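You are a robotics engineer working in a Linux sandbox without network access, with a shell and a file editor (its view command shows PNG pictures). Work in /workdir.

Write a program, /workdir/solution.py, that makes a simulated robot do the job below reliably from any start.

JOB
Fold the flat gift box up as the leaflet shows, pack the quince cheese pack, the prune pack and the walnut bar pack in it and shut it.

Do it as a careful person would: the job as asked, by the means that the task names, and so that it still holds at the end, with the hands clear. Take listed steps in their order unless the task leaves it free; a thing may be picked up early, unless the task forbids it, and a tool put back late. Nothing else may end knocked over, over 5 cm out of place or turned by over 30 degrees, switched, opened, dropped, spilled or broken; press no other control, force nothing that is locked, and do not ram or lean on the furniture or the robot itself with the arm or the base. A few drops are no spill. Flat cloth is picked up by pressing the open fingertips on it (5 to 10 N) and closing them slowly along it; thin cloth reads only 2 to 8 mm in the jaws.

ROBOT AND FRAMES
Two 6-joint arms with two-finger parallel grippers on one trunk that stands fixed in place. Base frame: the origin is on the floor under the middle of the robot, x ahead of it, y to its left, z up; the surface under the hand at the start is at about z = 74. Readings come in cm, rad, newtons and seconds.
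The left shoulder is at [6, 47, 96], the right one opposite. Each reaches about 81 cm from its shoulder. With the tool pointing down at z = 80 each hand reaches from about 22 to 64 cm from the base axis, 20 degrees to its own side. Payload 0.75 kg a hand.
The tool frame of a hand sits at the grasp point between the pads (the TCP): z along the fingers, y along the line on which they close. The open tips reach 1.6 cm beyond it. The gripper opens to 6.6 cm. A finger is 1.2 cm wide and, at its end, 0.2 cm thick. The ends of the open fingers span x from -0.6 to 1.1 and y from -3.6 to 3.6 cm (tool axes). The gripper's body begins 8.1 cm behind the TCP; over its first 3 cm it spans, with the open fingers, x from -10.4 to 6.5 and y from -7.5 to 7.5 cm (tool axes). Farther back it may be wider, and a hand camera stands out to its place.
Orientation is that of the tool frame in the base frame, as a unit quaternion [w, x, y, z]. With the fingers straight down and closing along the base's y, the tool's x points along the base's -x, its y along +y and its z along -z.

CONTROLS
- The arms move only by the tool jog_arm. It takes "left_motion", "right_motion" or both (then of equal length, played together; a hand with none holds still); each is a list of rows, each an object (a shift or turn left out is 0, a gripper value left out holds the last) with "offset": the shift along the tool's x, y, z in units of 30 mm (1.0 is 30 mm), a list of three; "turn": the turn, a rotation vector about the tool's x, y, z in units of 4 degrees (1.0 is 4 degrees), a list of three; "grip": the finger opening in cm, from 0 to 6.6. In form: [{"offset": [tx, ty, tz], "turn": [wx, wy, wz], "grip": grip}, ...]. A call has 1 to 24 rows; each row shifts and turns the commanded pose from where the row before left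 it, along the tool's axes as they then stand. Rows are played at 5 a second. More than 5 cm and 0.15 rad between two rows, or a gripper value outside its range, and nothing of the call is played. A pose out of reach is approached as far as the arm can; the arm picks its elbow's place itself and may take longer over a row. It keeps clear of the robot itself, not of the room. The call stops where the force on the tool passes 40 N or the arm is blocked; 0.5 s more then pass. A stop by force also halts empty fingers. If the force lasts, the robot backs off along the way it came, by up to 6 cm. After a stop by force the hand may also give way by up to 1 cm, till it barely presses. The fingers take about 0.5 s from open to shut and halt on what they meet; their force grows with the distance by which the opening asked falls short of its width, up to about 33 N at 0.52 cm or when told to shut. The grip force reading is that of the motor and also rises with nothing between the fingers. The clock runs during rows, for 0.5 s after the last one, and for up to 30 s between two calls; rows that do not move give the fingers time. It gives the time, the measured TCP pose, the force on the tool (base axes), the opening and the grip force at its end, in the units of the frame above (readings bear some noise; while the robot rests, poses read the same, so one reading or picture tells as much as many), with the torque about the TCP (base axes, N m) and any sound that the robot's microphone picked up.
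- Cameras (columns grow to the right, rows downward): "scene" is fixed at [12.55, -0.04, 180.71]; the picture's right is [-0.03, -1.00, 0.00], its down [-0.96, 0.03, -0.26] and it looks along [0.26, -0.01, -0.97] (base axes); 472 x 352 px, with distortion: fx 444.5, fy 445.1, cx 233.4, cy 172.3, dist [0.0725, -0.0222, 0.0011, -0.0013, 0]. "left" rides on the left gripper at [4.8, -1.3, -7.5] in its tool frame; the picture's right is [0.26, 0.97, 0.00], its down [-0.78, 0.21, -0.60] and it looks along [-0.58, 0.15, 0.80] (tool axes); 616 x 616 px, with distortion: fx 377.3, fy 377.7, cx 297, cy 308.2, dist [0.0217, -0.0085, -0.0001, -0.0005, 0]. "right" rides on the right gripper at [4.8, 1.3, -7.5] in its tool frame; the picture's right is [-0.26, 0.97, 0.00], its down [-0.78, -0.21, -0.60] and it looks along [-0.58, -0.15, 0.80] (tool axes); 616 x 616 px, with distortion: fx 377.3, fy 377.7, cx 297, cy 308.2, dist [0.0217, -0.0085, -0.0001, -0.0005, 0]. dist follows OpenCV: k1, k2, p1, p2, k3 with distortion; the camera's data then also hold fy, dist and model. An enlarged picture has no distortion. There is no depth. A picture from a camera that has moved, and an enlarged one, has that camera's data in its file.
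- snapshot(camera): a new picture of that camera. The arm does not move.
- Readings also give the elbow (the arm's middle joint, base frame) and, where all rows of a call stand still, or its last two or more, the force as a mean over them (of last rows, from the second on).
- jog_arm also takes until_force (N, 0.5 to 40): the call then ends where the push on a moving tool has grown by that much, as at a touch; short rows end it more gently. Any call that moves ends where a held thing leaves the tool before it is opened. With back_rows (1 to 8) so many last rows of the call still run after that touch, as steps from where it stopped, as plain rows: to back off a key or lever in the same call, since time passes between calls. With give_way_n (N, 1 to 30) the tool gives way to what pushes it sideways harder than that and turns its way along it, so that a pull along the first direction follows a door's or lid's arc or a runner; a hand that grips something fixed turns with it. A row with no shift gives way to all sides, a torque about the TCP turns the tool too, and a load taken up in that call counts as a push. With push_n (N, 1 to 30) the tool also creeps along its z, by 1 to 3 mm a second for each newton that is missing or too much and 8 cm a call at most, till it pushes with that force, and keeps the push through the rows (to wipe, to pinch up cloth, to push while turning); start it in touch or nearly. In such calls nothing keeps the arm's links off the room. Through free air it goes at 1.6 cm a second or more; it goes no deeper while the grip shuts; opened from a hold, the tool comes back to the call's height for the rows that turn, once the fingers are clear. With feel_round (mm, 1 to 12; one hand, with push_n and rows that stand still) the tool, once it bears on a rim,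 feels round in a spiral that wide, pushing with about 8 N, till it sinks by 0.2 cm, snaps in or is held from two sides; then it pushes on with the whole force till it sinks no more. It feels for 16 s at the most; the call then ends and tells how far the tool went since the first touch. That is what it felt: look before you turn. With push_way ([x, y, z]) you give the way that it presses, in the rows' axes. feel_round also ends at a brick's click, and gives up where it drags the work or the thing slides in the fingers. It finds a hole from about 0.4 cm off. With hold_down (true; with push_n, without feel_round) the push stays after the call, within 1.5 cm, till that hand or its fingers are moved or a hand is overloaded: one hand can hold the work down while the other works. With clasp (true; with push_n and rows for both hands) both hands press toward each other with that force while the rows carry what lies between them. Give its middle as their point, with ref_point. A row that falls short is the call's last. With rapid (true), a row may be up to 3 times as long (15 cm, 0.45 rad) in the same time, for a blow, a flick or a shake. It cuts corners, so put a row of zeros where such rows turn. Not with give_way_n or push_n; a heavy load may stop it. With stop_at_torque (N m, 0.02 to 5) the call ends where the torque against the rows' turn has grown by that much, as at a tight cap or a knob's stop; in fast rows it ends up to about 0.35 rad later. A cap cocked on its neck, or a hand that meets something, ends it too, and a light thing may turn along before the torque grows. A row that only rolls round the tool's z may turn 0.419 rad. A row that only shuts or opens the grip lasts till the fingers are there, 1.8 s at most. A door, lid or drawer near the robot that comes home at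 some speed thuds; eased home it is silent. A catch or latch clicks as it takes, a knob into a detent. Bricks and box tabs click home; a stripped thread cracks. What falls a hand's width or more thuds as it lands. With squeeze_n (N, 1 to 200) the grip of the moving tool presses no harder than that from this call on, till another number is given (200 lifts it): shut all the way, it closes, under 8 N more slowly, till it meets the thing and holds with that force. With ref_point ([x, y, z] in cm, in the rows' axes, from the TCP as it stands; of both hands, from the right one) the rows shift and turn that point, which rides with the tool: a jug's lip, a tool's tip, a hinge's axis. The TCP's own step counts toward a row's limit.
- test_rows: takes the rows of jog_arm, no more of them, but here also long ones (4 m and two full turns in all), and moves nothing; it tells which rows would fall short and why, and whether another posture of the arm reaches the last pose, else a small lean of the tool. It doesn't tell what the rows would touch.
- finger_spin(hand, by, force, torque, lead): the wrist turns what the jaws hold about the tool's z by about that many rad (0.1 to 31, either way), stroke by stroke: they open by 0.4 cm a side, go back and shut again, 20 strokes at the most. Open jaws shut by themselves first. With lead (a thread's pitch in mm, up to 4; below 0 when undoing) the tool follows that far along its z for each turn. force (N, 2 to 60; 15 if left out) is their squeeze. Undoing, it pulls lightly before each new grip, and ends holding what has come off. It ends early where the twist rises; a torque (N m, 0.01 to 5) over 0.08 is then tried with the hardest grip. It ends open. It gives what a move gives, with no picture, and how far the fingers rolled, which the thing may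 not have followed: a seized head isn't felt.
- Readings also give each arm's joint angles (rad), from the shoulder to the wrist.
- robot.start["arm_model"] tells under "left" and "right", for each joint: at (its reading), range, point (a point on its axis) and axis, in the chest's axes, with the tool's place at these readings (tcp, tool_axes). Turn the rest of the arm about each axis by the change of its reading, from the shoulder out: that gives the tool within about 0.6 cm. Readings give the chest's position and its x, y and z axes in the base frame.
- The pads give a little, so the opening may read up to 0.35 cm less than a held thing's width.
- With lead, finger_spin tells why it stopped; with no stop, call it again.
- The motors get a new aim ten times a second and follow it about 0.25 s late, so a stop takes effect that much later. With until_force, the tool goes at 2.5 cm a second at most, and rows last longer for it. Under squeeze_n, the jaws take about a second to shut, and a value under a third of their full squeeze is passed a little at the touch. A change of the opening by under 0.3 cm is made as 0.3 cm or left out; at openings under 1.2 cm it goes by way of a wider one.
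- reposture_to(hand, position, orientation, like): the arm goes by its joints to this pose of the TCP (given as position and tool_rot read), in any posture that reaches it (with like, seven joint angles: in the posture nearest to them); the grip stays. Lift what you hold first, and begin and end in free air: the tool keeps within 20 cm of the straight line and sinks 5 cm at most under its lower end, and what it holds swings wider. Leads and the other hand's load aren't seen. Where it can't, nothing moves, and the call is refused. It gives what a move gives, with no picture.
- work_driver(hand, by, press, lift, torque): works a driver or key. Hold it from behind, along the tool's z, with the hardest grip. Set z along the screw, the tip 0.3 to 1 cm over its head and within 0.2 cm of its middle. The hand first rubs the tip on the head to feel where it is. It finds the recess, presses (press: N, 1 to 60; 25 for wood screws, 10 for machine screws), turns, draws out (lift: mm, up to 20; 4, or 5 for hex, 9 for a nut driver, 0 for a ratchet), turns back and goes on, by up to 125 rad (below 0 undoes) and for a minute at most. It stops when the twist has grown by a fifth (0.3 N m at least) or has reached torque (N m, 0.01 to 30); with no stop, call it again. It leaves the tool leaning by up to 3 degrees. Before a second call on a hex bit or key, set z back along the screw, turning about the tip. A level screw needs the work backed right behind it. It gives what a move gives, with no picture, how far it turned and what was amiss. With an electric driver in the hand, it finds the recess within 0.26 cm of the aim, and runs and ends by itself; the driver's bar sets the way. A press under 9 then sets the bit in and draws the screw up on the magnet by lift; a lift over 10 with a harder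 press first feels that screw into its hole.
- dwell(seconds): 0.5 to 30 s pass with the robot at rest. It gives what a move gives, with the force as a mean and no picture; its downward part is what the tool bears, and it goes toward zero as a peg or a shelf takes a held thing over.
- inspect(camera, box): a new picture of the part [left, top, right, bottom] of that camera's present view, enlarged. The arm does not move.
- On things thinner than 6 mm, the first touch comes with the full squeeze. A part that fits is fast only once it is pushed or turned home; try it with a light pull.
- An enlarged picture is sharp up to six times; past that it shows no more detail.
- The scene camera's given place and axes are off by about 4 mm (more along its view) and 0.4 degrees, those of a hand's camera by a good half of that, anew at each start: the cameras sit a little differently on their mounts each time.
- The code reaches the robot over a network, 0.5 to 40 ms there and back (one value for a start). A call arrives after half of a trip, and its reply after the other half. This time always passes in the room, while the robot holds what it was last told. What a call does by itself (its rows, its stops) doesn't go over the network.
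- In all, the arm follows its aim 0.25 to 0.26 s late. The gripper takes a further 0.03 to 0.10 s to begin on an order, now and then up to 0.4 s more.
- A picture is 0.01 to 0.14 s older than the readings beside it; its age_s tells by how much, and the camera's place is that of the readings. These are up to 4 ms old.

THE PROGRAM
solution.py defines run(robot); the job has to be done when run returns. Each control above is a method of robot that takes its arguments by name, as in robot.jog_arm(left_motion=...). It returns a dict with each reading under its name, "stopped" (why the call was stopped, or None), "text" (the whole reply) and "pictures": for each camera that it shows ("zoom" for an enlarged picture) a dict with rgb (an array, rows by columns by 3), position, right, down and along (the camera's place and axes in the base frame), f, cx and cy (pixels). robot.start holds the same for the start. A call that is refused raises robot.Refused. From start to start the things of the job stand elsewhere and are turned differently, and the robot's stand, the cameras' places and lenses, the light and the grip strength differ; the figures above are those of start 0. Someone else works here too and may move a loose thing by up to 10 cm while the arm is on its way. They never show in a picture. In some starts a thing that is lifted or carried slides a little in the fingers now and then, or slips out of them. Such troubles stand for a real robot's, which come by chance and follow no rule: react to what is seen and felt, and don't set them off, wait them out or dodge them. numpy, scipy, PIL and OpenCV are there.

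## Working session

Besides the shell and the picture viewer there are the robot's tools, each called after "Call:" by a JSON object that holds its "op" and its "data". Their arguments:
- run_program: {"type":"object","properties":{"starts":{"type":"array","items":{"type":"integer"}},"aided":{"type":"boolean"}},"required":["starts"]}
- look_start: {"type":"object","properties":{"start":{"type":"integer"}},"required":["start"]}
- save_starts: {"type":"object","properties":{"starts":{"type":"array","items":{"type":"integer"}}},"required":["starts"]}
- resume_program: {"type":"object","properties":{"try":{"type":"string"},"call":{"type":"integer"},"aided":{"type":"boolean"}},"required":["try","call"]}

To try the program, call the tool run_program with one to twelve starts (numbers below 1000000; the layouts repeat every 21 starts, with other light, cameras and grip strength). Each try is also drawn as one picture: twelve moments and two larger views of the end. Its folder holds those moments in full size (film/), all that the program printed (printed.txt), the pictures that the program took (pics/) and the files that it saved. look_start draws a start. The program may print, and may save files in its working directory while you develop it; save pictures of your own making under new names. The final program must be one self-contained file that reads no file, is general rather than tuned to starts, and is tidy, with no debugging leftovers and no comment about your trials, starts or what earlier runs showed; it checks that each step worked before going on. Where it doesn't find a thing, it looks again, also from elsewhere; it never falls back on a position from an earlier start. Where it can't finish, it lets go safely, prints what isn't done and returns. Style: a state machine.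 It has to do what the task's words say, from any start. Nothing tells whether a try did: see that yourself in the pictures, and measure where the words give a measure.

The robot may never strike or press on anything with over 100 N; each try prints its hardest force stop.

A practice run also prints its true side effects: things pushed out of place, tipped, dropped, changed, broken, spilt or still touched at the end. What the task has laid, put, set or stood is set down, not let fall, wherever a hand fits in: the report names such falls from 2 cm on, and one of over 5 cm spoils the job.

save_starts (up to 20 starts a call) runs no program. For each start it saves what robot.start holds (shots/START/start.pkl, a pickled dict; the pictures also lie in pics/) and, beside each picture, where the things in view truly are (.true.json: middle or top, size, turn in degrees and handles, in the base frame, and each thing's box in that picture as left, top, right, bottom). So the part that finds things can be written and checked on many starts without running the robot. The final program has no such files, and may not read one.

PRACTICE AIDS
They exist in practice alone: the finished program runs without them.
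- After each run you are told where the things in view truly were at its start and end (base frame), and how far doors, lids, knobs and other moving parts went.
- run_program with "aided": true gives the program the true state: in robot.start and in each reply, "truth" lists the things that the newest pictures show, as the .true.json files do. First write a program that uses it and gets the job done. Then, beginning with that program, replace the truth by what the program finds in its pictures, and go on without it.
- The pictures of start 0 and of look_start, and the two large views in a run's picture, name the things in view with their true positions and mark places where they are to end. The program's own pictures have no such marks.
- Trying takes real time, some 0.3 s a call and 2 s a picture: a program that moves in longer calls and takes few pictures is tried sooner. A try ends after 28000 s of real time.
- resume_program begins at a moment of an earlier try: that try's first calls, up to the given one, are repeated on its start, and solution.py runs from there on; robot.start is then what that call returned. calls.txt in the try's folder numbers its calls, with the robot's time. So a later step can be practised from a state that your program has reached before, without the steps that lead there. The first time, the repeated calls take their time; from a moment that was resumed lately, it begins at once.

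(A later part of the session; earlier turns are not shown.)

```bash
cd /workdir/dev; cat see.py; ./s 045
```

```text
HINGES = [n for n in PANELS if n != 'base']
SLOTS = [[(s * 2.9, -8.69), (s * 6.55, -8.69), (s * 6.55, -8.22), (s * 2.9, -8.22)][::-s] for s in (1, -1)]
def inside(poly, x, y):
    poly = np.asarray(poly); ax, ay = poly[:, 0, None], poly[:, 1, None]
    bx, by = np.roll(ax, -1, 0), np.roll(ay, -1, 0)
    cross = ((ay > y) != (by > y)) & (x < (bx - ax) * (y - ay) / (by - ay + 1e-12) + ax)
    return cross.sum(0) % 2 == 1
def rim_samples(gap=0.45):
    """Points along the panels' edges: panel, place, outward normal, and whether a crease runs there."""
    rows = []
    for k, (name, (_, _, _, poly)) in enumerate(PANELS.items()):
        for loop in [poly] + (SLOTS if name == 'base' else []):
            for a, b in zip(loop, loop[1:] + loop[:1]):
                a, b = np.array(a), np.array(b); L = np.linalg.norm(b - a)
                n = np.array([b[1] - a[1], a[0] - b[0]]) / L
                m = max(1, int(L / gap))
                if L > 0.6: rows += [(k, *(a + (b - a) * (i + .5) / m), *n) for i in range(m)]
    rows = np.array(rows); k = rows[:, 0].astype(int); P, N = rows[:, 1:3], rows[:, 3:5]
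    other = np.full(len(k), -1)
    for j, (_, _, _, poly) in enumerate(PANELS.values()):
        other[inside(poly, *(P + N * 0.06).T) & (k != j)] = j
    other[(k == 0) & (np.abs(P[:, 0]) < 7) & (np.abs(P[:, 1]) < 9)] = -1
    return k, P, N, other
RIM = rim_samples()
class Box:
    def __init__(self, x, y, yaw, z=74.15):
        self.p = np.array([x, y, z], float); self.R = Rz(yaw); self.ang = {n: 0.0 for n in HINGES}
    def copy(self):
        b = Box(0, 0, 0); b.p, b.R, b.ang = self.p.copy(), self.R.copy(), dict(self.ang); return b
    def bent(self, folds):
        box = self.copy()
        box.ang.update(folds)
        return box
    @property
    def yaw(self): return math.atan2(self.R[1, 0], self.R[0, 0])
    def frames(self):
        f = panel_frames(self.ang)
        return np.array([self.R @ f[n][0] for n in PANELS]), np.array([self.p + self.R @ f[n][1] for n in PANELS])
    def point(self, name, x, y, z=0.0):
        R, t = panel_frames(self.ang)[name]
        return self.p + self.R @ (R @ [x, y, z] + t)
class View:
    """A picture with its camera's place (p, R), which the estimate keeps up to date."""
    def __init__(self, pic, cam, q=None, tool=None):
        self.pic, self.cam, self.q, self.tool = pic, cam, q, tool
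        self.screens = np.zeros((0, 4))
        self.R0 = Rot.from_matrix(np.column_stack([pic['right'], pic['down'], pic['along']])).as_matrix(); self.p0 = np.array(pic['position'], float)
        self.p, self.R = self.p0, self.R0
        self.h, self.w = pic['rgb'].shape[:2]
        self.balance(0.0)
    def balance(self, cast):
        """Takes a colour cast out of the picture."""
        self.rgb = (self.pic['rgb'].astype(np.float32) + 6) * np.exp([-cast / 2, 0, cast / 2]).astype(np.float32)
        rgb = cv2.GaussianBlur(self.rgb, (0, 0), 0.8)
        self.warm, self.light = np.log(rgb[..., 0] / rgb[..., 2]), np.log(rgb[..., 0] + rgb[..., 1])
    def place(self): return self.p, self.R
    def project(self, P):
        C = (np.atleast_2d(P) - self.p) @ self.R; pic = self.pic
        z = np.maximum(C[:, 2], 0.5); x, y = C[:, 0] / z, C[:, 1] / z
        if 'dist' in pic:
            k1, k2, p1, p2, k3 = pic['dist']; r2 = np.minimum(x * x + y * y, 2.0); k = 1 + r2 * (k1 + r2 * (k2 + r2 * k3))
            x, y = x * k + 2 * p1 * x * y + p2 * (r2 + 2 * x * x), y * k + p1 * (r2 + 2 * y * y) + 2 * p2 * x * y
        return np.column_stack([pic['f'] * x + pic['cx'], pic.get('fy', pic['f']) * y + pic['cy']])
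    def rays(self, u):
        pic = self.pic; u = np.atleast_2d(np.asarray(u, float))
        K = np.array([[pic['f'], 0, pic['cx']], [0, pic.get('fy', pic['f']), pic['cy']], [0, 0, 1]])
        xy = cv2.undistortPoints(u[:, None, :], K, np.array(pic.get('dist', np.zeros(5)), float))[:, 0]
        return np.column_stack([xy, np.ones(len(xy))]) @ self.place()[1].T
    def on_plane(self, u, z):
        p = self.place()[0]; d = self.rays(u)
        return p + d * ((z - p[2]) / d[:, 2])[:, None]
    def screened(self, W):
        d, c = W - self.p, self.screens[:, :3] - self.p
        far = np.linalg.norm(d, axis=1)[:, None]
        along = d / far @ c.T; t = np.clip(along, 0, far)
        return ((c * c).sum(1) - 2 * t * along + t * t < self.screens[:, 3] ** 2).any(1)
    def sample(self, img, u):
        u = u.astype(np.float32)
        return cv2.remap(img, u[..., 0], u[..., 1], cv2.INTER_LINEAR, borderMode=cv2.BORDER_REPLICATE)
def ray_hits(Rs, ts, eye, P):
    """For each panel, the fraction of the way from eye to P at which the ray passes through it (inf if it doesn't)."""
    out = np.full((len(Rs), len(P)), np.inf)
    for j, (_, _, _, poly) in enumerate(PANELS.values()):
        o = (eye - ts[j]) @ Rs[j]; d = (P - eye) @ Rs[j]
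        s = -o[2] / np.where(np.abs(d[:, 2]) < 1e-9, 1e-9, d[:, 2])
        ok = (s > 0) & inside(poly, o[0] + s * d[:, 0], o[1] + s * d[:, 1])
        out[j, ok] = s[ok]
    return out
def visible_rim(box, view):
    """The rim points in sight: panel, place in it, picture point, picture normal, and whether card lies behind."""
    k, P, N, other = RIM; Rs, ts = box.frames(); eye, cam = view.place()
    L = np.column_stack([P, np.zeros(len(P))]); W = np.einsum('nij,nj->ni', Rs[k], L) + ts[k]
    out = np.einsum('nij,nj->ni', Rs[k][:, :, :2], N); up = Rs[k][:, :, 2]; along = np.cross(up, out)
    side = np.cross(along, W - eye); side /= np.linalg.norm(side, axis=1)[:, None]
    side *= np.sign((side * out).sum(1))[:, None]
    L[:, 2] = np.sign((side * up).sum(1)) * CARD / 2; W = W + up * L[:, 2:]
    u = view.project(W); n = view.project(W + side * 0.05) - u; t = view.project(W + along * 0.05) - u
    t /= np.linalg.norm(t, axis=1)[:, None] + 1e-9; t = np.column_stack([t[:, 1], -t[:, 0]]); n = t * np.sign((t * n).sum(1))[:, None]
    ok = ((W - eye) @ cam[:, 2] > 3) & (u > 4).all(1) & (u[:, 0] < view.w - 5) & (u[:, 1] < view.h - 5)
    depth = np.linalg.norm(W - eye, axis=1); ok &= ~view.screened(W)
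    hits = ray_hits(Rs, ts, eye, W + side * 0.1); hits[k, np.arange(len(k))] = np.inf
    ok &= ~((hits.min(0) - 1) * depth < -0.25)
    backed = np.isfinite(ray_hits(Rs, ts, eye, W + side * 0.2)).any(0) | np.isfinite(ray_hits(Rs, ts, eye, W + side * 0.6)).any(0)
    bent = np.abs((Rs[k][:, :, 2] * Rs[other][:, :, 2]).sum(1)) < 0.8
    ok &= (other < 0) | (bent & (~backed | (other > k)))
    ok &= ~(backed & (np.abs(hits.min(0) - 1) * depth < 0.5) & (other < 0) & (np.abs(up[:, 2]) > 0.95))
    return k[ok], L[ok], u[ok], n[ok], backed[ok]
def find_edges(view, u, n, backed, reach):
    """Seeks the card's edge along each normal; gives the offset in pixels and a weight."""
    s = np.arange(-reach - 3, reach + 4, 1.0); line = u[:, None, :] + n[:, None, :] * s[None, :, None]
    warm, light = view.sample(view.warm, line), view.sample(view.light, line)
    mid = slice(3, -3); near = np.exp(-0.5 * (s[mid] / (0.8 * reach + 1)) ** 2)
    drop = warm[:, 2:-4] - warm[:, 4:-2]
    clear = (warm[:, :-6] > 0.1) & (warm[:, 6:] < -0.1) & (warm[:, :-6] - warm[:, 6:] > 0.45)
    step = np.abs(light[:, 2:-4] - light[:, 4:-2])
    both = (warm[:, :-6] > 0.25) & (warm[:, 6:] > 0.25) & (step > 0.04)
    raw = np.where(backed[:, None], step, drop)
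    score = np.where(backed[:, None], np.minimum(step, 0.3) * both, drop * clear) * near
    score *= (line[:, mid] > 2).all(2) & (line[:, mid, 0] < view.w - 3) & (line[:, mid, 1] < view.h - 3)
    score[:, 1:-1] *= (raw[:, 1:-1] >= raw[:, :-2]) & (raw[:, 1:-1] >= raw[:, 2:]); score[:, [0, -1]] = 0
    i = np.clip(score.argmax(1), 1, score.shape[1] - 2); r = np.arange(len(u))
    a, b, c = raw[r, i - 1], raw[r, i], raw[r, i + 1]
    off = s[mid][i] + np.clip(0.5 * (a - c) / np.minimum(a - 2 * b + c, -1e-6), -0.5, 0.5)
    return off, (score[r, i] > 0) * np.where(backed, 0.4, 1.0)
PLACE, ANGLES, SCENE = slice(0, 3), slice(3, 17), slice(17, 23)
OFFSET = {'left': slice(23, 29), 'right': slice(41, 47)}
MOUNT = {'left': slice(29, 35), 'right': slice(47, 53)}
LOCAL = {'left': slice(35, 41), 'right': slice(53, 59)}
LOCAL_SD = np.repeat([0.08, 0.003], 3)
BELOW = {n: [k for k, m in enumerate(PANELS) if n in (m, PANELS[m][0], PANELS[m][0] and PANELS[PANELS[m][0]][0], PANELS[m][0] and PANELS[PANELS[m][0]][0] and PANELS[PANELS[PANELS[m][0]][0]][0])] for n in HINGES}
class Estimate:
    """The box's place and folds, with the errors of the arms' readings and of the cameras' places: mean x, covariance C."""
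    tilt = 0.0
    def __init__(self, table=74.0):
        self.x = np.zeros(59); sd = np.zeros(59); self.table = table
        sd[PLACE] = 3, 3, 0.1; sd[ANGLES] = 0.2; sd[SCENE] = 0.4, 0.4, 0.6, 0.007, 0.007, 0.007
        for h in OFFSET:
            sd[OFFSET[h]] = 0.012, 0.006, 0.008, 0.055, 0.03, 0.06; sd[MOUNT[h]] = np.repeat([0.2, 0.004], 3); sd[LOCAL[h]] = LOCAL_SD
        self.C = np.diag(sd ** 2); self.seen_at = {}
    def box(self, x=None):
        x = self.x if x is None else x
        b = Box(*x[PLACE], self.table + CARD / 2); b.ang = dict(zip(HINGES, x[ANGLES]), tilt=self.tilt); return b
    def index(self, name): return 3 + HINGES.index(name)
    def reset(self, i, value, sd):
        if value is not None: self.x[i] = value
        self.C[i, :] = self.C[:, i] = 0; self.C[i, i] = sd ** 2
    def expect(self, sd=5.0, **angles):
        for name, a in angles.items(): self.reset(self.index(name), a, sd)
    def loosen(self, cm, deg):
        self.C[PLACE, PLACE] += np.diag([cm, cm, math.radians(deg)]) ** 2
    def sd(self, name): return math.sqrt(self.C[self.index(name), self.index(name)])
    def kept(self, h, q):
        if h not in self.seen_at: return 0.0
        return math.exp(-np.sum(((q - self.seen_at[h]) / [0.3, 0.3, 0.5, 0.7, 0.7, 1.0]) ** 2))
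    def true_pose(self, h, q, x=None, kept=None):
        x = self.x if x is None else x; e = x[LOCAL[h]] * (self.kept(h, q) if kept is None else kept)
        p, R = fk(h, q + x[OFFSET[h]])
        return p + e[:3], rotv(e[3:]) @ R
    def camera(self, view, x):
        if view.cam == 'scene': return view.p0 + x[SCENE][:3], rotv(x[SCENE][3:]) @ view.R0
        p, R = self.true_pose(view.cam, view.q, x, 1.0); m = x[MOUNT[view.cam]]; p0, R0 = view.tool
        return p + R @ (R0.T @ (view.p0 - p0) + m[:3]), R @ rotv(m[3:]) @ R0.T @ view.R0
    def admit(self, view):
        h = view.cam
        if h != 'scene':
            k = self.kept(h, view.q); s = LOCAL[h]; self.seen_at[h] = view.q
            self.x[s] *= k; self.C[s, :] *= k; self.C[:, s] *= k; self.C[s, s] += np.diag(LOCAL_SD ** 2) * (1 - k * k + 0.01)
        view.p, view.R = self.camera(view, self.x)
        return view
    def slopes(self, view, x, box, k, W, n):
        """How far each rim point W of panel k moves along its picture normal n for each unknown."""
        u = view.project(W)
        g = np.column_stack([((view.project(W + 0.01 * e) - u) * n).sum(1) / 0.01 for e in np.eye(3)])
        J = np.zeros((len(W), len(x))); J[:, :2] = g[:, :2]; J[:, 2] = np.cross(W - box.p, g)[:, 2]
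        Rs, ts = box.frames()
        for j, name in enumerate(HINGES):
            _, pt, ax, _ = PANELS[name]; m = np.isin(k, BELOW[name])
            J[m, 3 + j] = np.cross(W[m] - Rs[j + 1] @ [*pt, 0] - ts[j + 1], g[m]) @ (Rs[j + 1] @ [*ax, 0]) * math.pi / 180
        G = -np.column_stack([g, np.cross(W - view.p, g)])
        h = view.cam
        for i in np.r_[SCENE] if h == 'scene' else np.r_[OFFSET[h], MOUNT[h], LOCAL[h]]:
            y = x.copy(); y[i] += 1e-4; p, R = self.camera(view, y)
            J[:, i] = G @ np.r_[p - view.p, logR(R @ view.R.T)] / 1e-4
        return J
    def scan(self, views, x, ranges):
        """The angles of these folds, each within its range, at which most of the rim beyond them lies on edges in the pictures."""
        beyond = [k for name in ranges for k in BELOW[name]]
        def score(angles):
            box, total = self.box(x).bent(angles), 0.0
            for view in views:
                k, _, u, n, backed = visible_rim(box, view)
                m = np.isin(k, beyond)
                if m.any():
                    off, weight = find_edges(view, u[m], n[m], backed[m], 7)
                    total += (weight * np.exp(-(off / 4.5) ** 2) - 0.15 * (1 - 0.6 * backed[m])).sum()
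            return total
        steps = [np.arange(low, high + 1, 3.0 * len(ranges)) for low, high in ranges.values()]
        return max((dict(zip(ranges, angles)) for angles in itertools.product(*steps)), key=score) if ranges else {}
    def fit(self, views, reaches=(20, 12, 8, 5, 4, 3), x=None, skip=()):
        """Fits everything to the card's edges in these views; gives mean, covariance and the share of the rim that matched."""
        x = (self.x if x is None else x).copy(); info = np.linalg.inv(self.C)
        for reach in reaches:
            box = self.box(x); found = []
            for w in views:
                w.p, w.R = self.camera(w, x)
                k, L, u, n, backed = visible_rim(box, w)
                keep = ~np.isin(k, skip); k, L, u, n, backed = k[keep], L[keep], u[keep], n[keep], backed[keep]
                if len(k) == 0: continue
                r = max(3, int(reach * (0.5 if w.cam == 'scene' and 'dist' in w.pic else 1)))
                off, wt = find_edges(w, u, n, backed, r)
                found.append((w, k, L, u + n * off[:, None], n, wt * (~backed | (reach <= 12)), backed, r))
            for inner in range(3):
                box = self.box(x); Rs, ts = box.frames(); H = info.copy(); g = info @ (self.x - x); good = total = 0
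                for w, k, L, target, n, wt, backed, r in found:
                    w.p, w.R = self.camera(w, x); W = np.einsum('nij,nj->ni', Rs[k], L) + ts[k]
                    miss = ((w.project(W) - target) * n).sum(1); J = self.slopes(w, x, box, k, W, n)
                    weight = wt / (1 + (miss / max(1.0, r / (2 + 2 * inner))) ** 2) ** 2 / (3 * max(1, r / 6)) ** 2
                    H += J.T @ (J * weight[:, None]); g -= J.T @ (weight * miss); w.match = (k, target, miss, wt, backed)
                    good += (wt * (np.abs(miss) < 1.5)).sum(); total += (1 - 0.6 * backed).sum()
                x += np.linalg.solve(H, g)
        for w in views: w.p, w.R = self.camera(w, x)
        C = np.linalg.inv(H)
        return x, (C + C.T) / 2, good / max(total, 1), good


CELL, SHUT_SIZE = 0.5, (17.6, 18.6, 5.3)
MAP_LOW, MAP_SHAPE = np.array([5.0, -70.0]), (160, 290)


def plan_points(z):
    """The cells of the table's map as points at this height; rows run along x, columns along y."""
    i, j = np.indices(MAP_SHAPE)
    return np.column_stack([MAP_LOW[0] + CELL * i.ravel(), MAP_LOW[1] + CELL * j.ravel(), np.full(i.size, z)])


def plan_view(view, z):
    """The picture's warmth on the table's map, and which cells are in sight."""
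    P = plan_points(z)
    u = view.project(P)
    seen = (u > 1).all(1) & (u < [view.w - 2, view.h - 2]).all(1) & ~view.screened(P) & ((P - view.p) @ view.R[:, 2] > 3)
< truncated lines 241-283 >
....3) & seen & table & outlines[1] & ~outlines[0]).sum() * CELL ** 2


LEAFLET, LEAFLET_LEAN = (42.0, 33.0), 0.33


def find_leaflet(view, z):
    """The ends of the leaflet's foot, the right one first, and how well its pale margin stands out, up to 1."""
    logs = np.log(cv2.GaussianBlur(view.rgb, (0, 0), 0.6))
    half, height = LEAFLET[0] / 2, np.linspace(1.5, 16, 8)
    rim = np.array([(u, 0, 0, 1) for u in np.linspace(1 - half, half - 1, 24)] + [(s * half, v, -s, 0) for s in (1, -1) for v in height])

    def scores(places, gap):
        x, y, yaw = places.T[:, :, None]
        colours = []
        for u, v in ((rim[:, :2] + rim[:, 2:] * gap).T, (rim[:, :2] - rim[:, 2:] * gap).T):
            back = v * math.sin(LEAFLET_LEAN)
            P = np.stack(np.broadcast_arrays(x + back * np.cos(yaw) - u * np.sin(yaw), y + back * np.sin(yaw) + u * np.cos(yaw),
                                             z + v * math.cos(LEAFLET_LEAN)), -1)
            pixels = view.project(P.reshape(-1, 3)).reshape(len(places), -1, 2)
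            colours.append(view.sample(logs, pixels))
        paper, beyond = colours
        pale = np.abs(paper[..., 0] - paper[..., 2] - 0.08) < 0.24
        step = np.minimum(paper[..., 0] - beyond[..., 0], 2.5 * (paper[..., 2] - beyond[..., 2]) + 0.1)
        return (np.clip(step / 0.4, 0, 1) * pale).mean(1)

    grid = np.array(list(itertools.product(np.arange(40, 78, 1.2), np.arange(-24, 37, 2.0), np.radians(range(-36, 37, 4)))))
    near = np.array(list(itertools.product(np.arange(-2, 2.1, 0.4), np.arange(-3, 3.1, 0.6), np.radians(range(-4, 5)))))
    near = near + grid[scores(grid, 1.5).argmax()]
    fine = scores(near, 0.9) + scores(near, 1.5)
    x, y, yaw = near[fine.argmax()]
    return [np.array([x - s * half * math.sin(yaw), y + s * half * math.cos(yaw)]) for s in (-1, 1)], fine.max() / 2


def find_table(view, z):
    """The cells of the map that lie on the table, and the x of its near edge."""
    warm, seen = plan_view(view, z)
    blue = cv2.morphologyEx(((warm < -0.16) & seen).astype(np.uint8), cv2.MORPH_OPEN, np.ones((3, 3), np.uint8))
    top = cv2.fillConvexPoly(np.zeros_like(blue), cv2.convexHull(cv2.findNonZero(blue)), 1) > 0
    first = blue.argmax(0)[blue.any(0)]
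    return top, MAP_LOW[0] + CELL * np.percentile(first, 20)


PACKS = {'quince': (7.0, 4.5, 2.2), 'prune': (8.5, 4.8, 2.2), 'walnut': (8.0, 4.0, 2.0)}
CUBE = np.array(list(itertools.product((-0.5, 0.5), (-0.5, 0.5), (0, 1))))


class Pack:
    """A pack whose size is its length, its width and its height as it lies."""

    def __init__(self, name, x, y, yaw, floor, size=None):
        self.name, self.p, self.yaw = name, np.array([x, y, floor], float), yaw
        self.size = np.array(PACKS[name] if size is None else size)

    def corners(self, margin=0.0):
        return self.p + (CUBE * (self.size + [2 * margin, 2 * margin, 0])) @ Rz(self.yaw).T

    def balls(self):
        spots = np.array([[u, v, 0.5] for u in (-0.33, 0, 0.33) for v in (-0.22, 0.22)]) * self.size
        return np.column_stack([self.p + spots @ Rz(self.yaw).T, np.full(6, 2.0)])

    def covers(self, P, margin=0.0):
        return (np.abs((P - self.p) @ Rz(self.yaw))[:, :2] < self.size[:2] / 2 + margin).all(1)

    def crowds(self, other, margin):
        """Whether one of two packs lies on the other, or where a finger comes down beside it."""
        def claim(pack):
            outline = np.array([[u, v, 0] for u in np.linspace(-0.5, 0.5, 7) for v in (-0.5, 0, 0.5)]) * pack.size
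            fingers = np.array([[u, s * (pack.size[1] / 2 + v), 0] for u in (-1.5, 1.5) for v in (1.0, 2.0) for s in (1, -1)])
            return pack.p + np.vstack([outline, fingers]) @ Rz(pack.yaw).T
        return self.covers(claim(other), margin).any() or other.covers(claim(self), margin).any()


def pack_tint(name, rgb):
    """About 1 where a pixel has the pack's colour, 0 on the table, the card and the labels."""
    r, g, b = np.moveaxis(np.log(cv2.GaussianBlur(rgb, (0, 0), 0.6)), -1, 0)
    warm, green = r - b, g - (r + b) / 2
    tints = {'quince': (warm - 0.62) / 0.35 * (green > -0.06), 'prune': -green / 0.28 * (warm < 0.3), 'walnut': (green - 0.22 * np.maximum(warm, 0)) / 0.24}
    return np.clip(tints[name], 0, 1)


def find_pack(view, name, floor_at, allowed):
    """The pack whose outline best fits its colour in the allowed part of the map, and the share of the outline that fits."""
    tint = pack_tint(name, view.rgb)
    P = plan_points(floor_at(None) + 1.8)
    u = view.project(P)
    seen = (u > 1).all(1) & (u < [view.w - 2, view.h - 2]).all(1) & allowed(P)
    mapped = np.pad(view.sample(tint, u.reshape(*MAP_SHAPE, 2)) * seen.reshape(MAP_SHAPE), 16).astype(np.float32)
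    cells = np.column_stack([*(np.indices((33, 33)).reshape(2, -1) - 16) * CELL, np.zeros(33 * 33)])
    best = (0.12, None)
    for yaw in np.radians(range(0, 180, 12)):
        core, body, near, far = (Pack(name, 0, 0, yaw, 0).covers(cells, m) for m in (-1.1, 0.1, 1.0, 2.5))
        ring, around = body & ~core, far & ~near
        score = cv2.matchTemplate(mapped, (ring / ring.sum() - 1.5 * around / around.sum()).reshape(33, 33).astype(np.float32), cv2.TM_CCORR)
        if score.max() > best[0]:
            best = score.max(), (*(MAP_LOW + CELL * np.array(np.unravel_index(score.argmax(), score.shape))), yaw)
    if best[1] is None:
        return None, 0.0
    rough = Pack(name, *best[1], floor_at(best[1][:2]))
    level = rough.p[2] + 1.5
    points = view.on_plane(np.argwhere(tint > 0.45)[:, ::-1], level)
    count, labels = cv2.connectedComponents((tint > 0.45).astype(np.uint8))
    labels = labels[tint > 0.45]
    sizes = np.bincount(labels[rough.covers(points, 0.5)], minlength=count)
    points = points[(sizes[labels] > 0.1 * sizes.max()) & rough.covers(points, 3.0)]
    ways = np.array([[*polar(a), 0] for a in range(0, 360, 12)])
    fits = []
    for size in (rough.size, rough.size[[0, 2, 1]]):
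        def misses(v):
            C = Pack(name, *v[:3], rough.p[2], size).corners() - view.p
            outline = view.p + C * ((level - view.p[2]) / C[:, 2:])
            return np.r_[(points @ ways.T).max(0) - (outline @ ways.T).max(0) - v[3], 2 * (v[3] + 0.1)]
        fit = least_squares(misses, [*rough.p[:2], rough.yaw, -0.1], loss='cauchy', f_scale=0.15)
        fits.append((np.mean(np.abs(fit.fun) < 0.3) - 0.15 * len(fits), Pack(name, *fit.x[:3], rough.p[2], size)))
    return max(fits, key=lambda f: f[0])[::-1]
045_start1 orient0 calibrate4 clear20 sides66 > (far 9/22) 
  !! sides 105 the side did not come up
     > ears166 > > front_up274 front_top297 front_roll313 front_tabs321 (inner 99/109) (front 89/52) (top 84/50) (inner 96/64) back_up334 
  !! back_up 339 the double wall is not between the fingers
     (front 89/15) (top 84/40) (inner 96/51) 
  !! back_up 349 the double wall is not between the fingers
     (top 84/47) 
  !! back_up 361 the double wall is not between the fingers
     
  !! back_up 375 the double wall is not between the fingers
     (top 84/40) 
  !! back_up 387 the double wall is not between the fingers
     
  END front=15 inner=50 near_be=82 near_fe=84 near=86 far_be=83 far_fe=81 far=85 top=40 real=1490
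045_start12 orient0 calibrate4 clear22 
  !! clear 35 the walnut pack is not between the fingers
     
  !! clear 46 the walnut pack is out of reach
     
  !! clear 55 the walnut pack is out of reach
     
  !! clear 64 the walnut pack is out of reach
     
  !! clear 73 the walnut pack is out of reach
     
  END  real=153
045_start13 orient0 calibrate4 clear22 sides69 > > 
  !! sides 123 stopped in row 5 (left hand): the force on the tool passed its limit at 40 N (the readings are from after the st
     > 
  !! sides 139 stopped in row 11 (left hand): the force on the tool passed its limit at 40 N (the readings are from after the s
     > (near 0/52) 
  !! sides 175 the side did not come up
     > ears196 > > front_up314 
  !! front_up 327 the inner wall did not come up
     front_top357 front_roll373 > front_tabs382 click back_up394 wings_in413 > flap_in458 wings_upright475 (back -0/10) lid_up503 pack520 shut_lid570 
  END back?=88 front=89 inner=93 near_be=89 near_fe?=90 near_wing=94 near=90 lid=94 flap=86 far_be?=89 far_fe?=90 far_wing?=94 far?=90 top=86 real=2215
045_start16 orient0 calibrate4 clear23 sides56 > > 
  !! sides 112 stopped in row 10 (right hand): the force on the tool passed its limit at 40 N (the readings are from after the 
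     > ears144 > > > front_up259 front_top283 > front_roll299 front_tabs308 click back_up321 (back 33/13) (lid -0/24) wings_in341 (lid -1/17) (far_wing -0/66) 
  !! wings_in 359 a wing has sprung back
     (near_wing 63/0) 
  !! wings_in 373 the card is not between the fingers
     
  !! wings_in 394 the card is not between the fingers
     
  !! wings_in 414 the card is not between the fingers
     
  !! wings_in 433 the card is not between the fingers
     
  END back?=12 front=90 inner=98 near_be=83 near_fe=90 near=89 lid=18 far_be?=83 far_fe=90 far_wing=66 far=89 top=82 real=1719
045_start18 orient0 calibrate4 clear22 sides40 > > (far_fe -9/-29) (far_be -9/-29) ears120 > 
  !! ears 153 the card is not between the fingers
     (far 92/80) (far_fe 75/-22) > 
  !! ears 181 the card is not between the fingers
     
  !! ears 196 the card is not between the fingers
     
  !! ears 211 the card is not between the fingers
     (far_fe 18/-22) 
  !! ears 226 the card is not between the fingers
     
  END near_be=-8 near_fe=-8 near=81 flap?=1 far_be=-29 far_fe=-22 far=80 real=848
045_start19 orient0 calibrate4 clear19 
  !! clear 44 the prune pack is not between the fingers
     sides58 > > 
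  !! sides 103 stopped in row 20 (left hand): the force on the tool passed its limit at 40 N (the readings are from after the s
     > 
  !! sides 149 the fold "near" has sprung back
     > ears166 > > front_up269 front_top292 front_roll306 front_tabs315 (inner 99/109) back_up328 wings_in348 > flap_in394 wings_upright411 (back -0/12) lid_up446 click pack465 shut_lid520 
  END back=88 front=90 inner=99 near_be=90 near_fe=90 near_wing=91 near=89 lid=93 flap=87 far_be?=90 far_fe?=90 far_wing?=94 far?=89 top=80 real=2042
045_start20 orient0 calibrate4 clear22 sides28 > ears93 > > > front_up227 front_top250 front_roll264 > front_tabs274 (inner 99/109) back_up288 wings_in307 > click flap_in352 wings_upright369 (back -0/14) lid_up405 pack422 shut_lid478 
  !! shut_lid 513 the lid does not lie flush
     (lid 67/94) 
  !! shut_lid 543 the lid does not lie flush
     (lid 67/94) 
  !! shut_lid 573 the lid does not lie flush
     > 
  !! shut_lid 580 stopped in row 5 (right hand): the force on the tool passed its limit at 40 N (the readings are from after th
     (lid 68/94) 
  !! shut_lid 609 the lid does not lie flush
     
  END back?=88 front=90 inner=95 near_be?=90 near_fe?=90 near_wing?=89 near?=90 lid?=94 flap=84 far_be?=90 far_fe?=90 far_wing?=91 far?=90 top=85 real=2208
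045_start3 orient0 calibrate4 clear23 sides54 > 
  !! sides 104 the side did not come up
     > (far 1/23) 
  !! sides 151 the side did not come up
     > ears177 > > > front_up295 front_top319 front_roll334 front_tabs343 back_up356 wings_in375 > click flap_in422 wings_upright439 (back -0/12) lid_up471 pack488 
  !! pack 497 the quince pack is not between the fingers
     shut_lid552 
  END back?=87 front=90 inner=99 near_be=90 near_fe=90 near_wing=89 near=89 lid=91 flap=89 far_be?=89 far_fe?=90 far_wing?=92 far?=89 top=80 real=2296
045_start4 orient0 calibrate4 clear23 sides56 > (far_fe -9/-40) (far_be -9/-40) > 
  !! sides 115 stopped in row 4 (left hand): the force on the tool passed its limit at 40 N (the readings are from after the st
     (near -12/0) > 
  !! sides 131 stopped in row 5 (left hand): the force on the tool passed its limit at 40 N (the readings are from after the st
     > 
  !! sides 147 stopped in row 5 (left hand): the force on the tool passed its limit at 40 N (the readings are from after the st
     > 
  !! sides 163 stopped in row 5 (left hand): the force on the tool passed its limit at 40 N (the readings are from after the st
     > 
  !! sides 179 stopped in row 5 (left hand): the force on the tool passed its limit at 40 N (the readings are from after the st
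     
  END flap=1 far_be?=-40 far_fe=-40 far_wing=1 far=94 real=609
045_start5 orient0 calibrate4 clear19 sides37 > > ears110 > > front_up229 front_top252 front_roll267 front_tabs276 back_up289 (front 90/52) (top 83/53) (inner 95/62) wings_in310 
  !! wings_in 317 the double wall is not between the fingers
     (front 90/24) (top 83/43) (inner 95/52) 
  !! wings_in 331 the double wall is not between the fingers
     
  !! wings_in 344 the double wall is not between the fingers
     
  !! wings_in 356 the double wall is not between the fingers
     
  !! wings_in 368 the double wall is not between the fingers
     
  END back=30 front=23 inner=54 near_be=83 near_fe=81 near=86 lid?=-2 flap=-1 far_be=84 far_fe=80 far=86 top=44 real=1394
045_start7 orient0 calibrate4 clear19 sides37 > > 
  !! sides 101 stopped in row 1 (left hand): the force on the tool passed its limit at 40 N (the readings are from after the st
     > ears155 > > > front_up272 front_top295 front_roll311 > front_tabs319 (front 89/51) (top 84/50) (inner 96/64) back_up332 
  !! back_up 338 the double wall is not between the fingers
     (front 89/18) (top 84/41) (inner 96/50) (back 18/-0) 
  !! back_up 356 the double wall is not between the fingers
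     
  !! back_up 370 the double wall is not between the fingers
     
  !! back_up 385 the double wall is not between the fingers
     
  !! back_up 400 the double wall is not between the fingers
     
  END front=17 inner=50 near_be=83 near_fe=84 near=85 far_be=83 far_fe=80 far=85 top=41 real=1423
045_start9 orient0 calibrate4 clear23 sides54 
  !! sides 77 the fold "near" has sprung back
     > ears131 > > > front_up262 
  !! front_up 278 the card is not between the fingers
     (inner 42/6) front_top301 front_roll317 > front_tabs325 (top 80/70) back_up338 (back 36/19) (lid 1/21) wings_in357 > flap_in397 wings_upright412 lid_up441 click pack458 shut_lid507 
  !! shut_lid 529 stopped in row 3 (right hand): the force on the tool passed its limit at 54 N (the readings are from after th
     (far_be 84/96) (near_be 83/95) (back 88/73) (lid 68/57) (flap 71/84) (back 88/49) (lid 91/47) 
  !! shut_lid 570 the lid does not lie flush
     > (back 87/73) (lid 68/57) (flap 87/106) (back 88/48) (lid 91/36) (flap 88/72) 
  !! shut_lid 617 the lid does not lie flush
     > (back 88/71) (lid 68/57) (flap 88/109) (back 88/50) (lid 91/43) (flap 88/72) 
  !! shut_lid 662 the lid does not lie flush
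     > (back 88/71) (lid 68/57) (flap 88/102) (back 88/50) (lid 91/47) 
  !! shut_lid 709 the lid does not lie flush
     
  END back?=50 front=89 inner=93 near_be?=86 near_fe=90 near_wing=91 near=89 lid=47 flap=92 far_be?=86 far_fe?=90 far_wing=91 far=89 top=86 real=2633
```

```bash
cd /workdir/runs; for s in 1 5 7 3 9 13 16 19 20; do echo "#### $s"; awk '/== front_top/{p=1} /== back_up/{p=0} p' 045_start$s/log.txt | cut -c1-150 | grep -v "choose\|look\|^==\|place\|clamp" ; done
```

```text
#### 1
[308] shut r:[0.1,-12.7,3.8] e=[0.1,-0.1,-0.3] F=[5,5,-1] g=0.24 front=46 inner=18 top=6 
[309] top r:[0.1,-12.9,3.8] e=[0.1,0.5,0.6] F=[-7,-9,9] g=0.28 front=44 inner=21 top=25 box=35.4,3.7,2
[310] top r:[0.2,-13.7,2.8] e=[0.2,0.2,0.8] F=[-7,-12,11] g=0.32 front=27 inner=28 top=72 
[317] bend r:[0.1,-6.7,2.3] e=[0.1,-0.5,-0.4] F=[-7,-7,4] g=4.48 front=89 inner=57 near_fe=90 near=90 far_fe=90 far=90 top=96 
[318] low r:[0.1,-7.4,0.8] e=[0.1,0.2,0.2] F=[-7,-12,6] g=3.44 front=88 inner=54 
[320] squeeze 90.0/69.8/110.3 r:[0.2,-8.6,0.7] e=[0.2,0.2,0.1] F=[6,11,1] g=0.8 front=90 inner=110 near=88 far=88 top=70 
[329] seat 89.8/69.7/108.5 r:[-0.1,-8.6,5.7] e=[-0.1,-0.1,0.2] F=[-4,-4,21] g=6.56 inner=108 
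#### 5
[262] shut r:[0.1,-12.8,3.9] e=[0.1,-0.1,-0.1] F=[-2,-5,5] g=0.22 inner=12 top=7 
[263] top r:[0.2,-13.2,3.4] e=[0.2,0.2,0.4] F=[-5,-5,5] g=0.26 front=40 inner=15 top=32 
[264] top r:[0.2,-13.9,2.3] e=[0.2,0.0,0.4] F=[-5,-10,6] g=0.26 front=25 inner=16 top=85 
[271] bend r:[0.1,-7.0,2.5] e=[0.1,-0.8,-0.2] F=[-5,-6,6] g=4.37 front=89 inner=52 near_fe=90 near=90 far_fe=90 far=90 top=98 
[272] low r:[0.1,-7.7,1.1] e=[0.1,-0.1,0.5] F=[-7,-11,7] g=3.4 top=97 
  STOP 273 stopped in row 8 (right hand): the held thing left the tool; the commanded pose is now the measured one
[275] squeeze 90.0/71.7/108.5 r:[0.3,-8.9,1.2] e=[0.3,-0.1,0.6] F=[7,7,1] g=0.81 front=90 inner=108 near=88 far=88 top=72 box=35.1,4.8,3
[284] seat 89.8/69.9/107.9 r:[0.0,-8.7,5.4] e=[0.0,-0.2,-0.1] F=[0,3,18] g=6.59 near_be=83 
#### 7
[306] shut r:[-0.0,-12.7,3.8] e=[-0.0,-0.0,-0.2] F=[-1,-1,0] g=0.26 inner=10 top=9 
[307] top r:[0.1,-13.2,3.5] e=[0.1,0.3,0.5] F=[-7,-10,8] g=0.31 front=42 inner=16 top=30 
[308] top r:[0.1,-14.0,2.5] e=[0.1,-0.1,0.6] F=[-8,-15,10] g=0.29 front=25 inner=20 top=79 
[315] bend r:[0.3,-6.8,2.4] e=[0.3,-0.6,-0.3] F=[-4,-6,6] g=4.44 front=88 inner=56 near_fe=90 near=90 far_fe=90 far=90 top=95 
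[316] low r:[-0.0,-7.5,0.7] e=[-0.0,0.1,0.1] F=[-8,-13,4] g=3.38 inner=54 top=96 
[318] squeeze 90.0/70.6/109.5 r:[0.0,-8.7,0.7] e=[0.0,0.1,0.1] F=[5,8,0] g=0.84 front=90 inner=110 near=89 far=89 top=71 
[326] seat 89.8/69.8/108.2 r:[-0.1,-8.6,5.5] e=[-0.1,-0.1,0.0] F=[-4,-7,20] g=6.55 near=88 far=88 
#### 3
[329] shut r:[-0.1,-12.4,4.1] e=[-0.1,0.1,-0.1] F=[-6,-5,4] g=0.23 front=51 inner=10 far_fe=84 top=9 box=39.2,2.8,6
[330] top r:[0.0,-12.9,3.8] e=[0.0,0.4,0.6] F=[-8,-7,8] g=0.31 front=45 inner=12 far_fe=83 top=36 
[331] top r:[0.1,-14.0,2.3] e=[0.1,-0.1,0.3] F=[-8,-13,6] g=0.27 front=21 inner=9 top=96 
[338] bend r:[0.2,-5.8,4.3] e=[0.2,0.3,1.6] F=[-8,-6,20] g=4.41 front=84 inner=65 near_fe=89 near=89 far_fe=101 far=92 top=56 
[339] low r:[0.5,-7.5,2.8] e=[0.5,0.1,2.2] F=[-8,-12,26] g=3.67 front=91 inner=104 near_fe=96 far_fe=99 top=31 
  STOP 340 stopped in row 8 (right hand): the held thing left the tool; the commanded pose is now the measured one
[342] squeeze 90.0/70.6/109.5 r:[0.3,-8.9,0.7] e=[0.3,-0.1,0.1] F=[12,13,-4] g=0.82 front=90 inner=110 near_fe=90 near=88 far_fe=90 far=90 top=71 
[351] seat 89.7/69.9/107.9 r:[0.1,-8.7,5.8] e=[0.1,-0.2,0.3] F=[-1,-1,18] g=6.59  
#### 9
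[312] shut r:[-0.0,-12.7,3.9] e=[-0.0,0.0,0.0] F=[-9,-6,3] g=0.24 front=44 inner=8 
[313] top r:[0.1,-13.2,3.5] e=[0.1,0.3,0.5] F=[-7,-7,5] g=0.24 front=37 inner=13 top=33 
[314] top r:[0.1,-13.7,2.4] e=[0.1,0.3,0.4] F=[-7,-10,6] g=0.24 front=21 inner=14 top=86 box=39.6,2.2,6
[321] bend r:[-0.0,-6.7,2.5] e=[-0.0,-0.5,-0.2] F=[-7,-6,6] g=4.44 front=90 inner=56 near_fe=90 near=90 far_fe=90 far=90 top=98 
[322] low r:[-0.2,-7.2,0.9] e=[-0.2,0.4,0.3] F=[-9,-9,4] g=3.48 inner=53 top=97 
[324] squeeze 90.0/70.4/109.6 r:[-0.1,-8.4,0.9] e=[-0.1,0.4,0.3] F=[5,9,-3] g=0.87 inner=110 top=70 
[333] seat 89.7/69.9/108.0 r:[0.2,-8.7,5.6] e=[0.2,-0.2,0.1] F=[-1,-1,21] g=6.6  
#### 13
[368] shut r:[0.1,-12.8,3.8] e=[0.1,-0.0,-0.1] F=[-2,-4,4] g=0.22 front=46 inner=10 top=8 
[369] top r:[0.3,-13.3,3.4] e=[0.3,0.2,0.4] F=[-5,-8,7] g=0.23 front=40 inner=13 top=34 
[370] top r:[0.3,-13.9,2.7] e=[0.3,0.0,0.7] F=[-7,-13,9] g=0.27 front=27 inner=19 top=78 
[378] bend r:[-0.1,-6.7,2.5] e=[-0.1,-0.6,-0.2] F=[-7,-6,7] g=4.49 front=89 inner=55 near_fe=90 near=90 far_fe=90 far=90 top=98 box=34.6,3.7,2
[379] low r:[-0.1,-7.3,0.9] e=[-0.1,0.3,0.3] F=[-8,-10,3] g=3.41 inner=54 top=97 
[381] squeeze 89.8/75.2/105.1 r:[-0.0,-8.6,1.0] e=[-0.0,0.2,0.4] F=[5,12,0] g=0.86 front=90 inner=105 near=89 far=89 top=75 box=34.7,3.7,2
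  SOUND 387 click, click
[389] seat 90.1/89.4/89.8 r:[-0.3,-8.3,5.4] e=[-0.3,0.1,-0.1] F=[2,3,19] g=6.53 inner=90 top=89 
#### 16
[294] shut r:[0.2,-12.6,4.0] e=[0.2,0.0,-0.0] F=[1,2,1] g=0.23 front=50 inner=10 top=7 
[295] top r:[0.1,-13.2,3.5] e=[0.1,0.2,0.4] F=[-6,-8,6] g=0.26 front=42 inner=12 top=36 box=40.0,2.5,6
[296] top r:[0.1,-13.9,2.5] e=[0.1,-0.0,0.5] F=[-9,-14,8] g=0.26 front=26 inner=18 top=83 
[303] bend r:[-0.2,-6.9,2.1] e=[-0.2,-0.8,-0.6] F=[-9,-8,4] g=4.45 front=88 inner=63 near_fe=90 near=89 far_fe=90 far=89 top=91 
[304] low r:[-0.1,-7.8,0.8] e=[-0.1,-0.2,0.2] F=[-11,-14,6] g=3.33 inner=59 top=92 
  STOP 305 stopped in row 8 (right hand): the held thing left the tool; the commanded pose is now the measured one
[307] squeeze 89.7/76.0/104.3 r:[0.2,-8.8,0.8] e=[0.2,-0.0,0.2] F=[13,13,-3] g=0.83 front=90 inner=104 top=76 box=40.1,2.6,6
  SOUND 314 click, click
[316] seat 90.5/87.8/91.4 r:[-0.2,-8.5,5.4] e=[-0.2,-0.0,-0.1] F=[1,4,18] g=6.55 inner=91 top=88 
#### 19
[301] shut r:[-0.0,-12.2,4.2] e=[-0.0,0.2,-0.0] F=[-6,-8,5] g=0.23 front=54 inner=9 top=6 
[302] top r:[0.0,-12.8,3.8] e=[0.0,0.5,0.6] F=[-5,-7,5] g=0.25 front=45 inner=10 top=36 
[303] top r:[0.0,-13.8,2.5] e=[0.0,0.1,0.5] F=[-6,-13,8] g=0.23 front=24 inner=11 top=88 
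[310] bend r:[-0.0,-6.8,2.4] e=[-0.0,-0.6,-0.3] F=[-7,-8,6] g=4.44 front=89 inner=53 near_fe=90 near=90 far_fe=90 far=90 top=97 
[311] low r:[0.1,-7.7,0.9] e=[0.1,-0.1,0.3] F=[-8,-13,6] g=3.29 inner=55 
  STOP 312 stopped in row 2 (right hand): the held thing left the tool; the commanded pose is now the measured one
[314] squeeze 90.0/69.9/110.2 r:[0.4,-8.6,1.1] e=[0.4,0.2,0.5] F=[9,15,-10] g=0.83 front=90 inner=110 top=70 box=35.8,3.3,3
[323] seat 89.8/69.8/108.3 r:[0.1,-8.6,5.7] e=[0.1,-0.1,0.2] F=[2,4,22] g=6.53 inner=108 
#### 20
[259] shut r:[0.2,-12.8,4.0] e=[0.2,0.0,0.1] F=[-5,-5,5] g=0.23 front=46 inner=11 
[260] top r:[0.2,-13.1,3.7] e=[0.2,0.4,0.7] F=[-6,-6,6] g=0.23 front=42 inner=14 top=32 
[261] top r:[0.3,-13.6,3.0] e=[0.3,0.3,1.0] F=[-9,-13,10] g=0.3 front=31 inner=21 top=72 
[269] bend r:[0.2,-6.7,2.6] e=[0.2,-0.5,-0.1] F=[-8,-7,7] g=4.44 front=89 inner=51 near_fe=90 near=90 far_fe=90 far=90 top=97 
[270] low r:[0.3,-7.5,1.2] e=[0.3,0.1,0.6] F=[-10,-12,7] g=3.43 inner=52 
  STOP 271 stopped in row 2 (right hand): the held thing left the tool; the commanded pose is now the measured one
[273] squeeze 90.0/70.0/110.1 r:[0.5,-8.7,1.4] e=[0.5,0.1,0.8] F=[11,13,-8] g=0.83 front=90 inner=110 near=89 top=70 box=39.2,2.7,8
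[282] seat 89.8/69.7/108.6 r:[-0.2,-8.4,5.7] e=[-0.2,0.0,0.2] F=[1,2,22] g=6.53  
```

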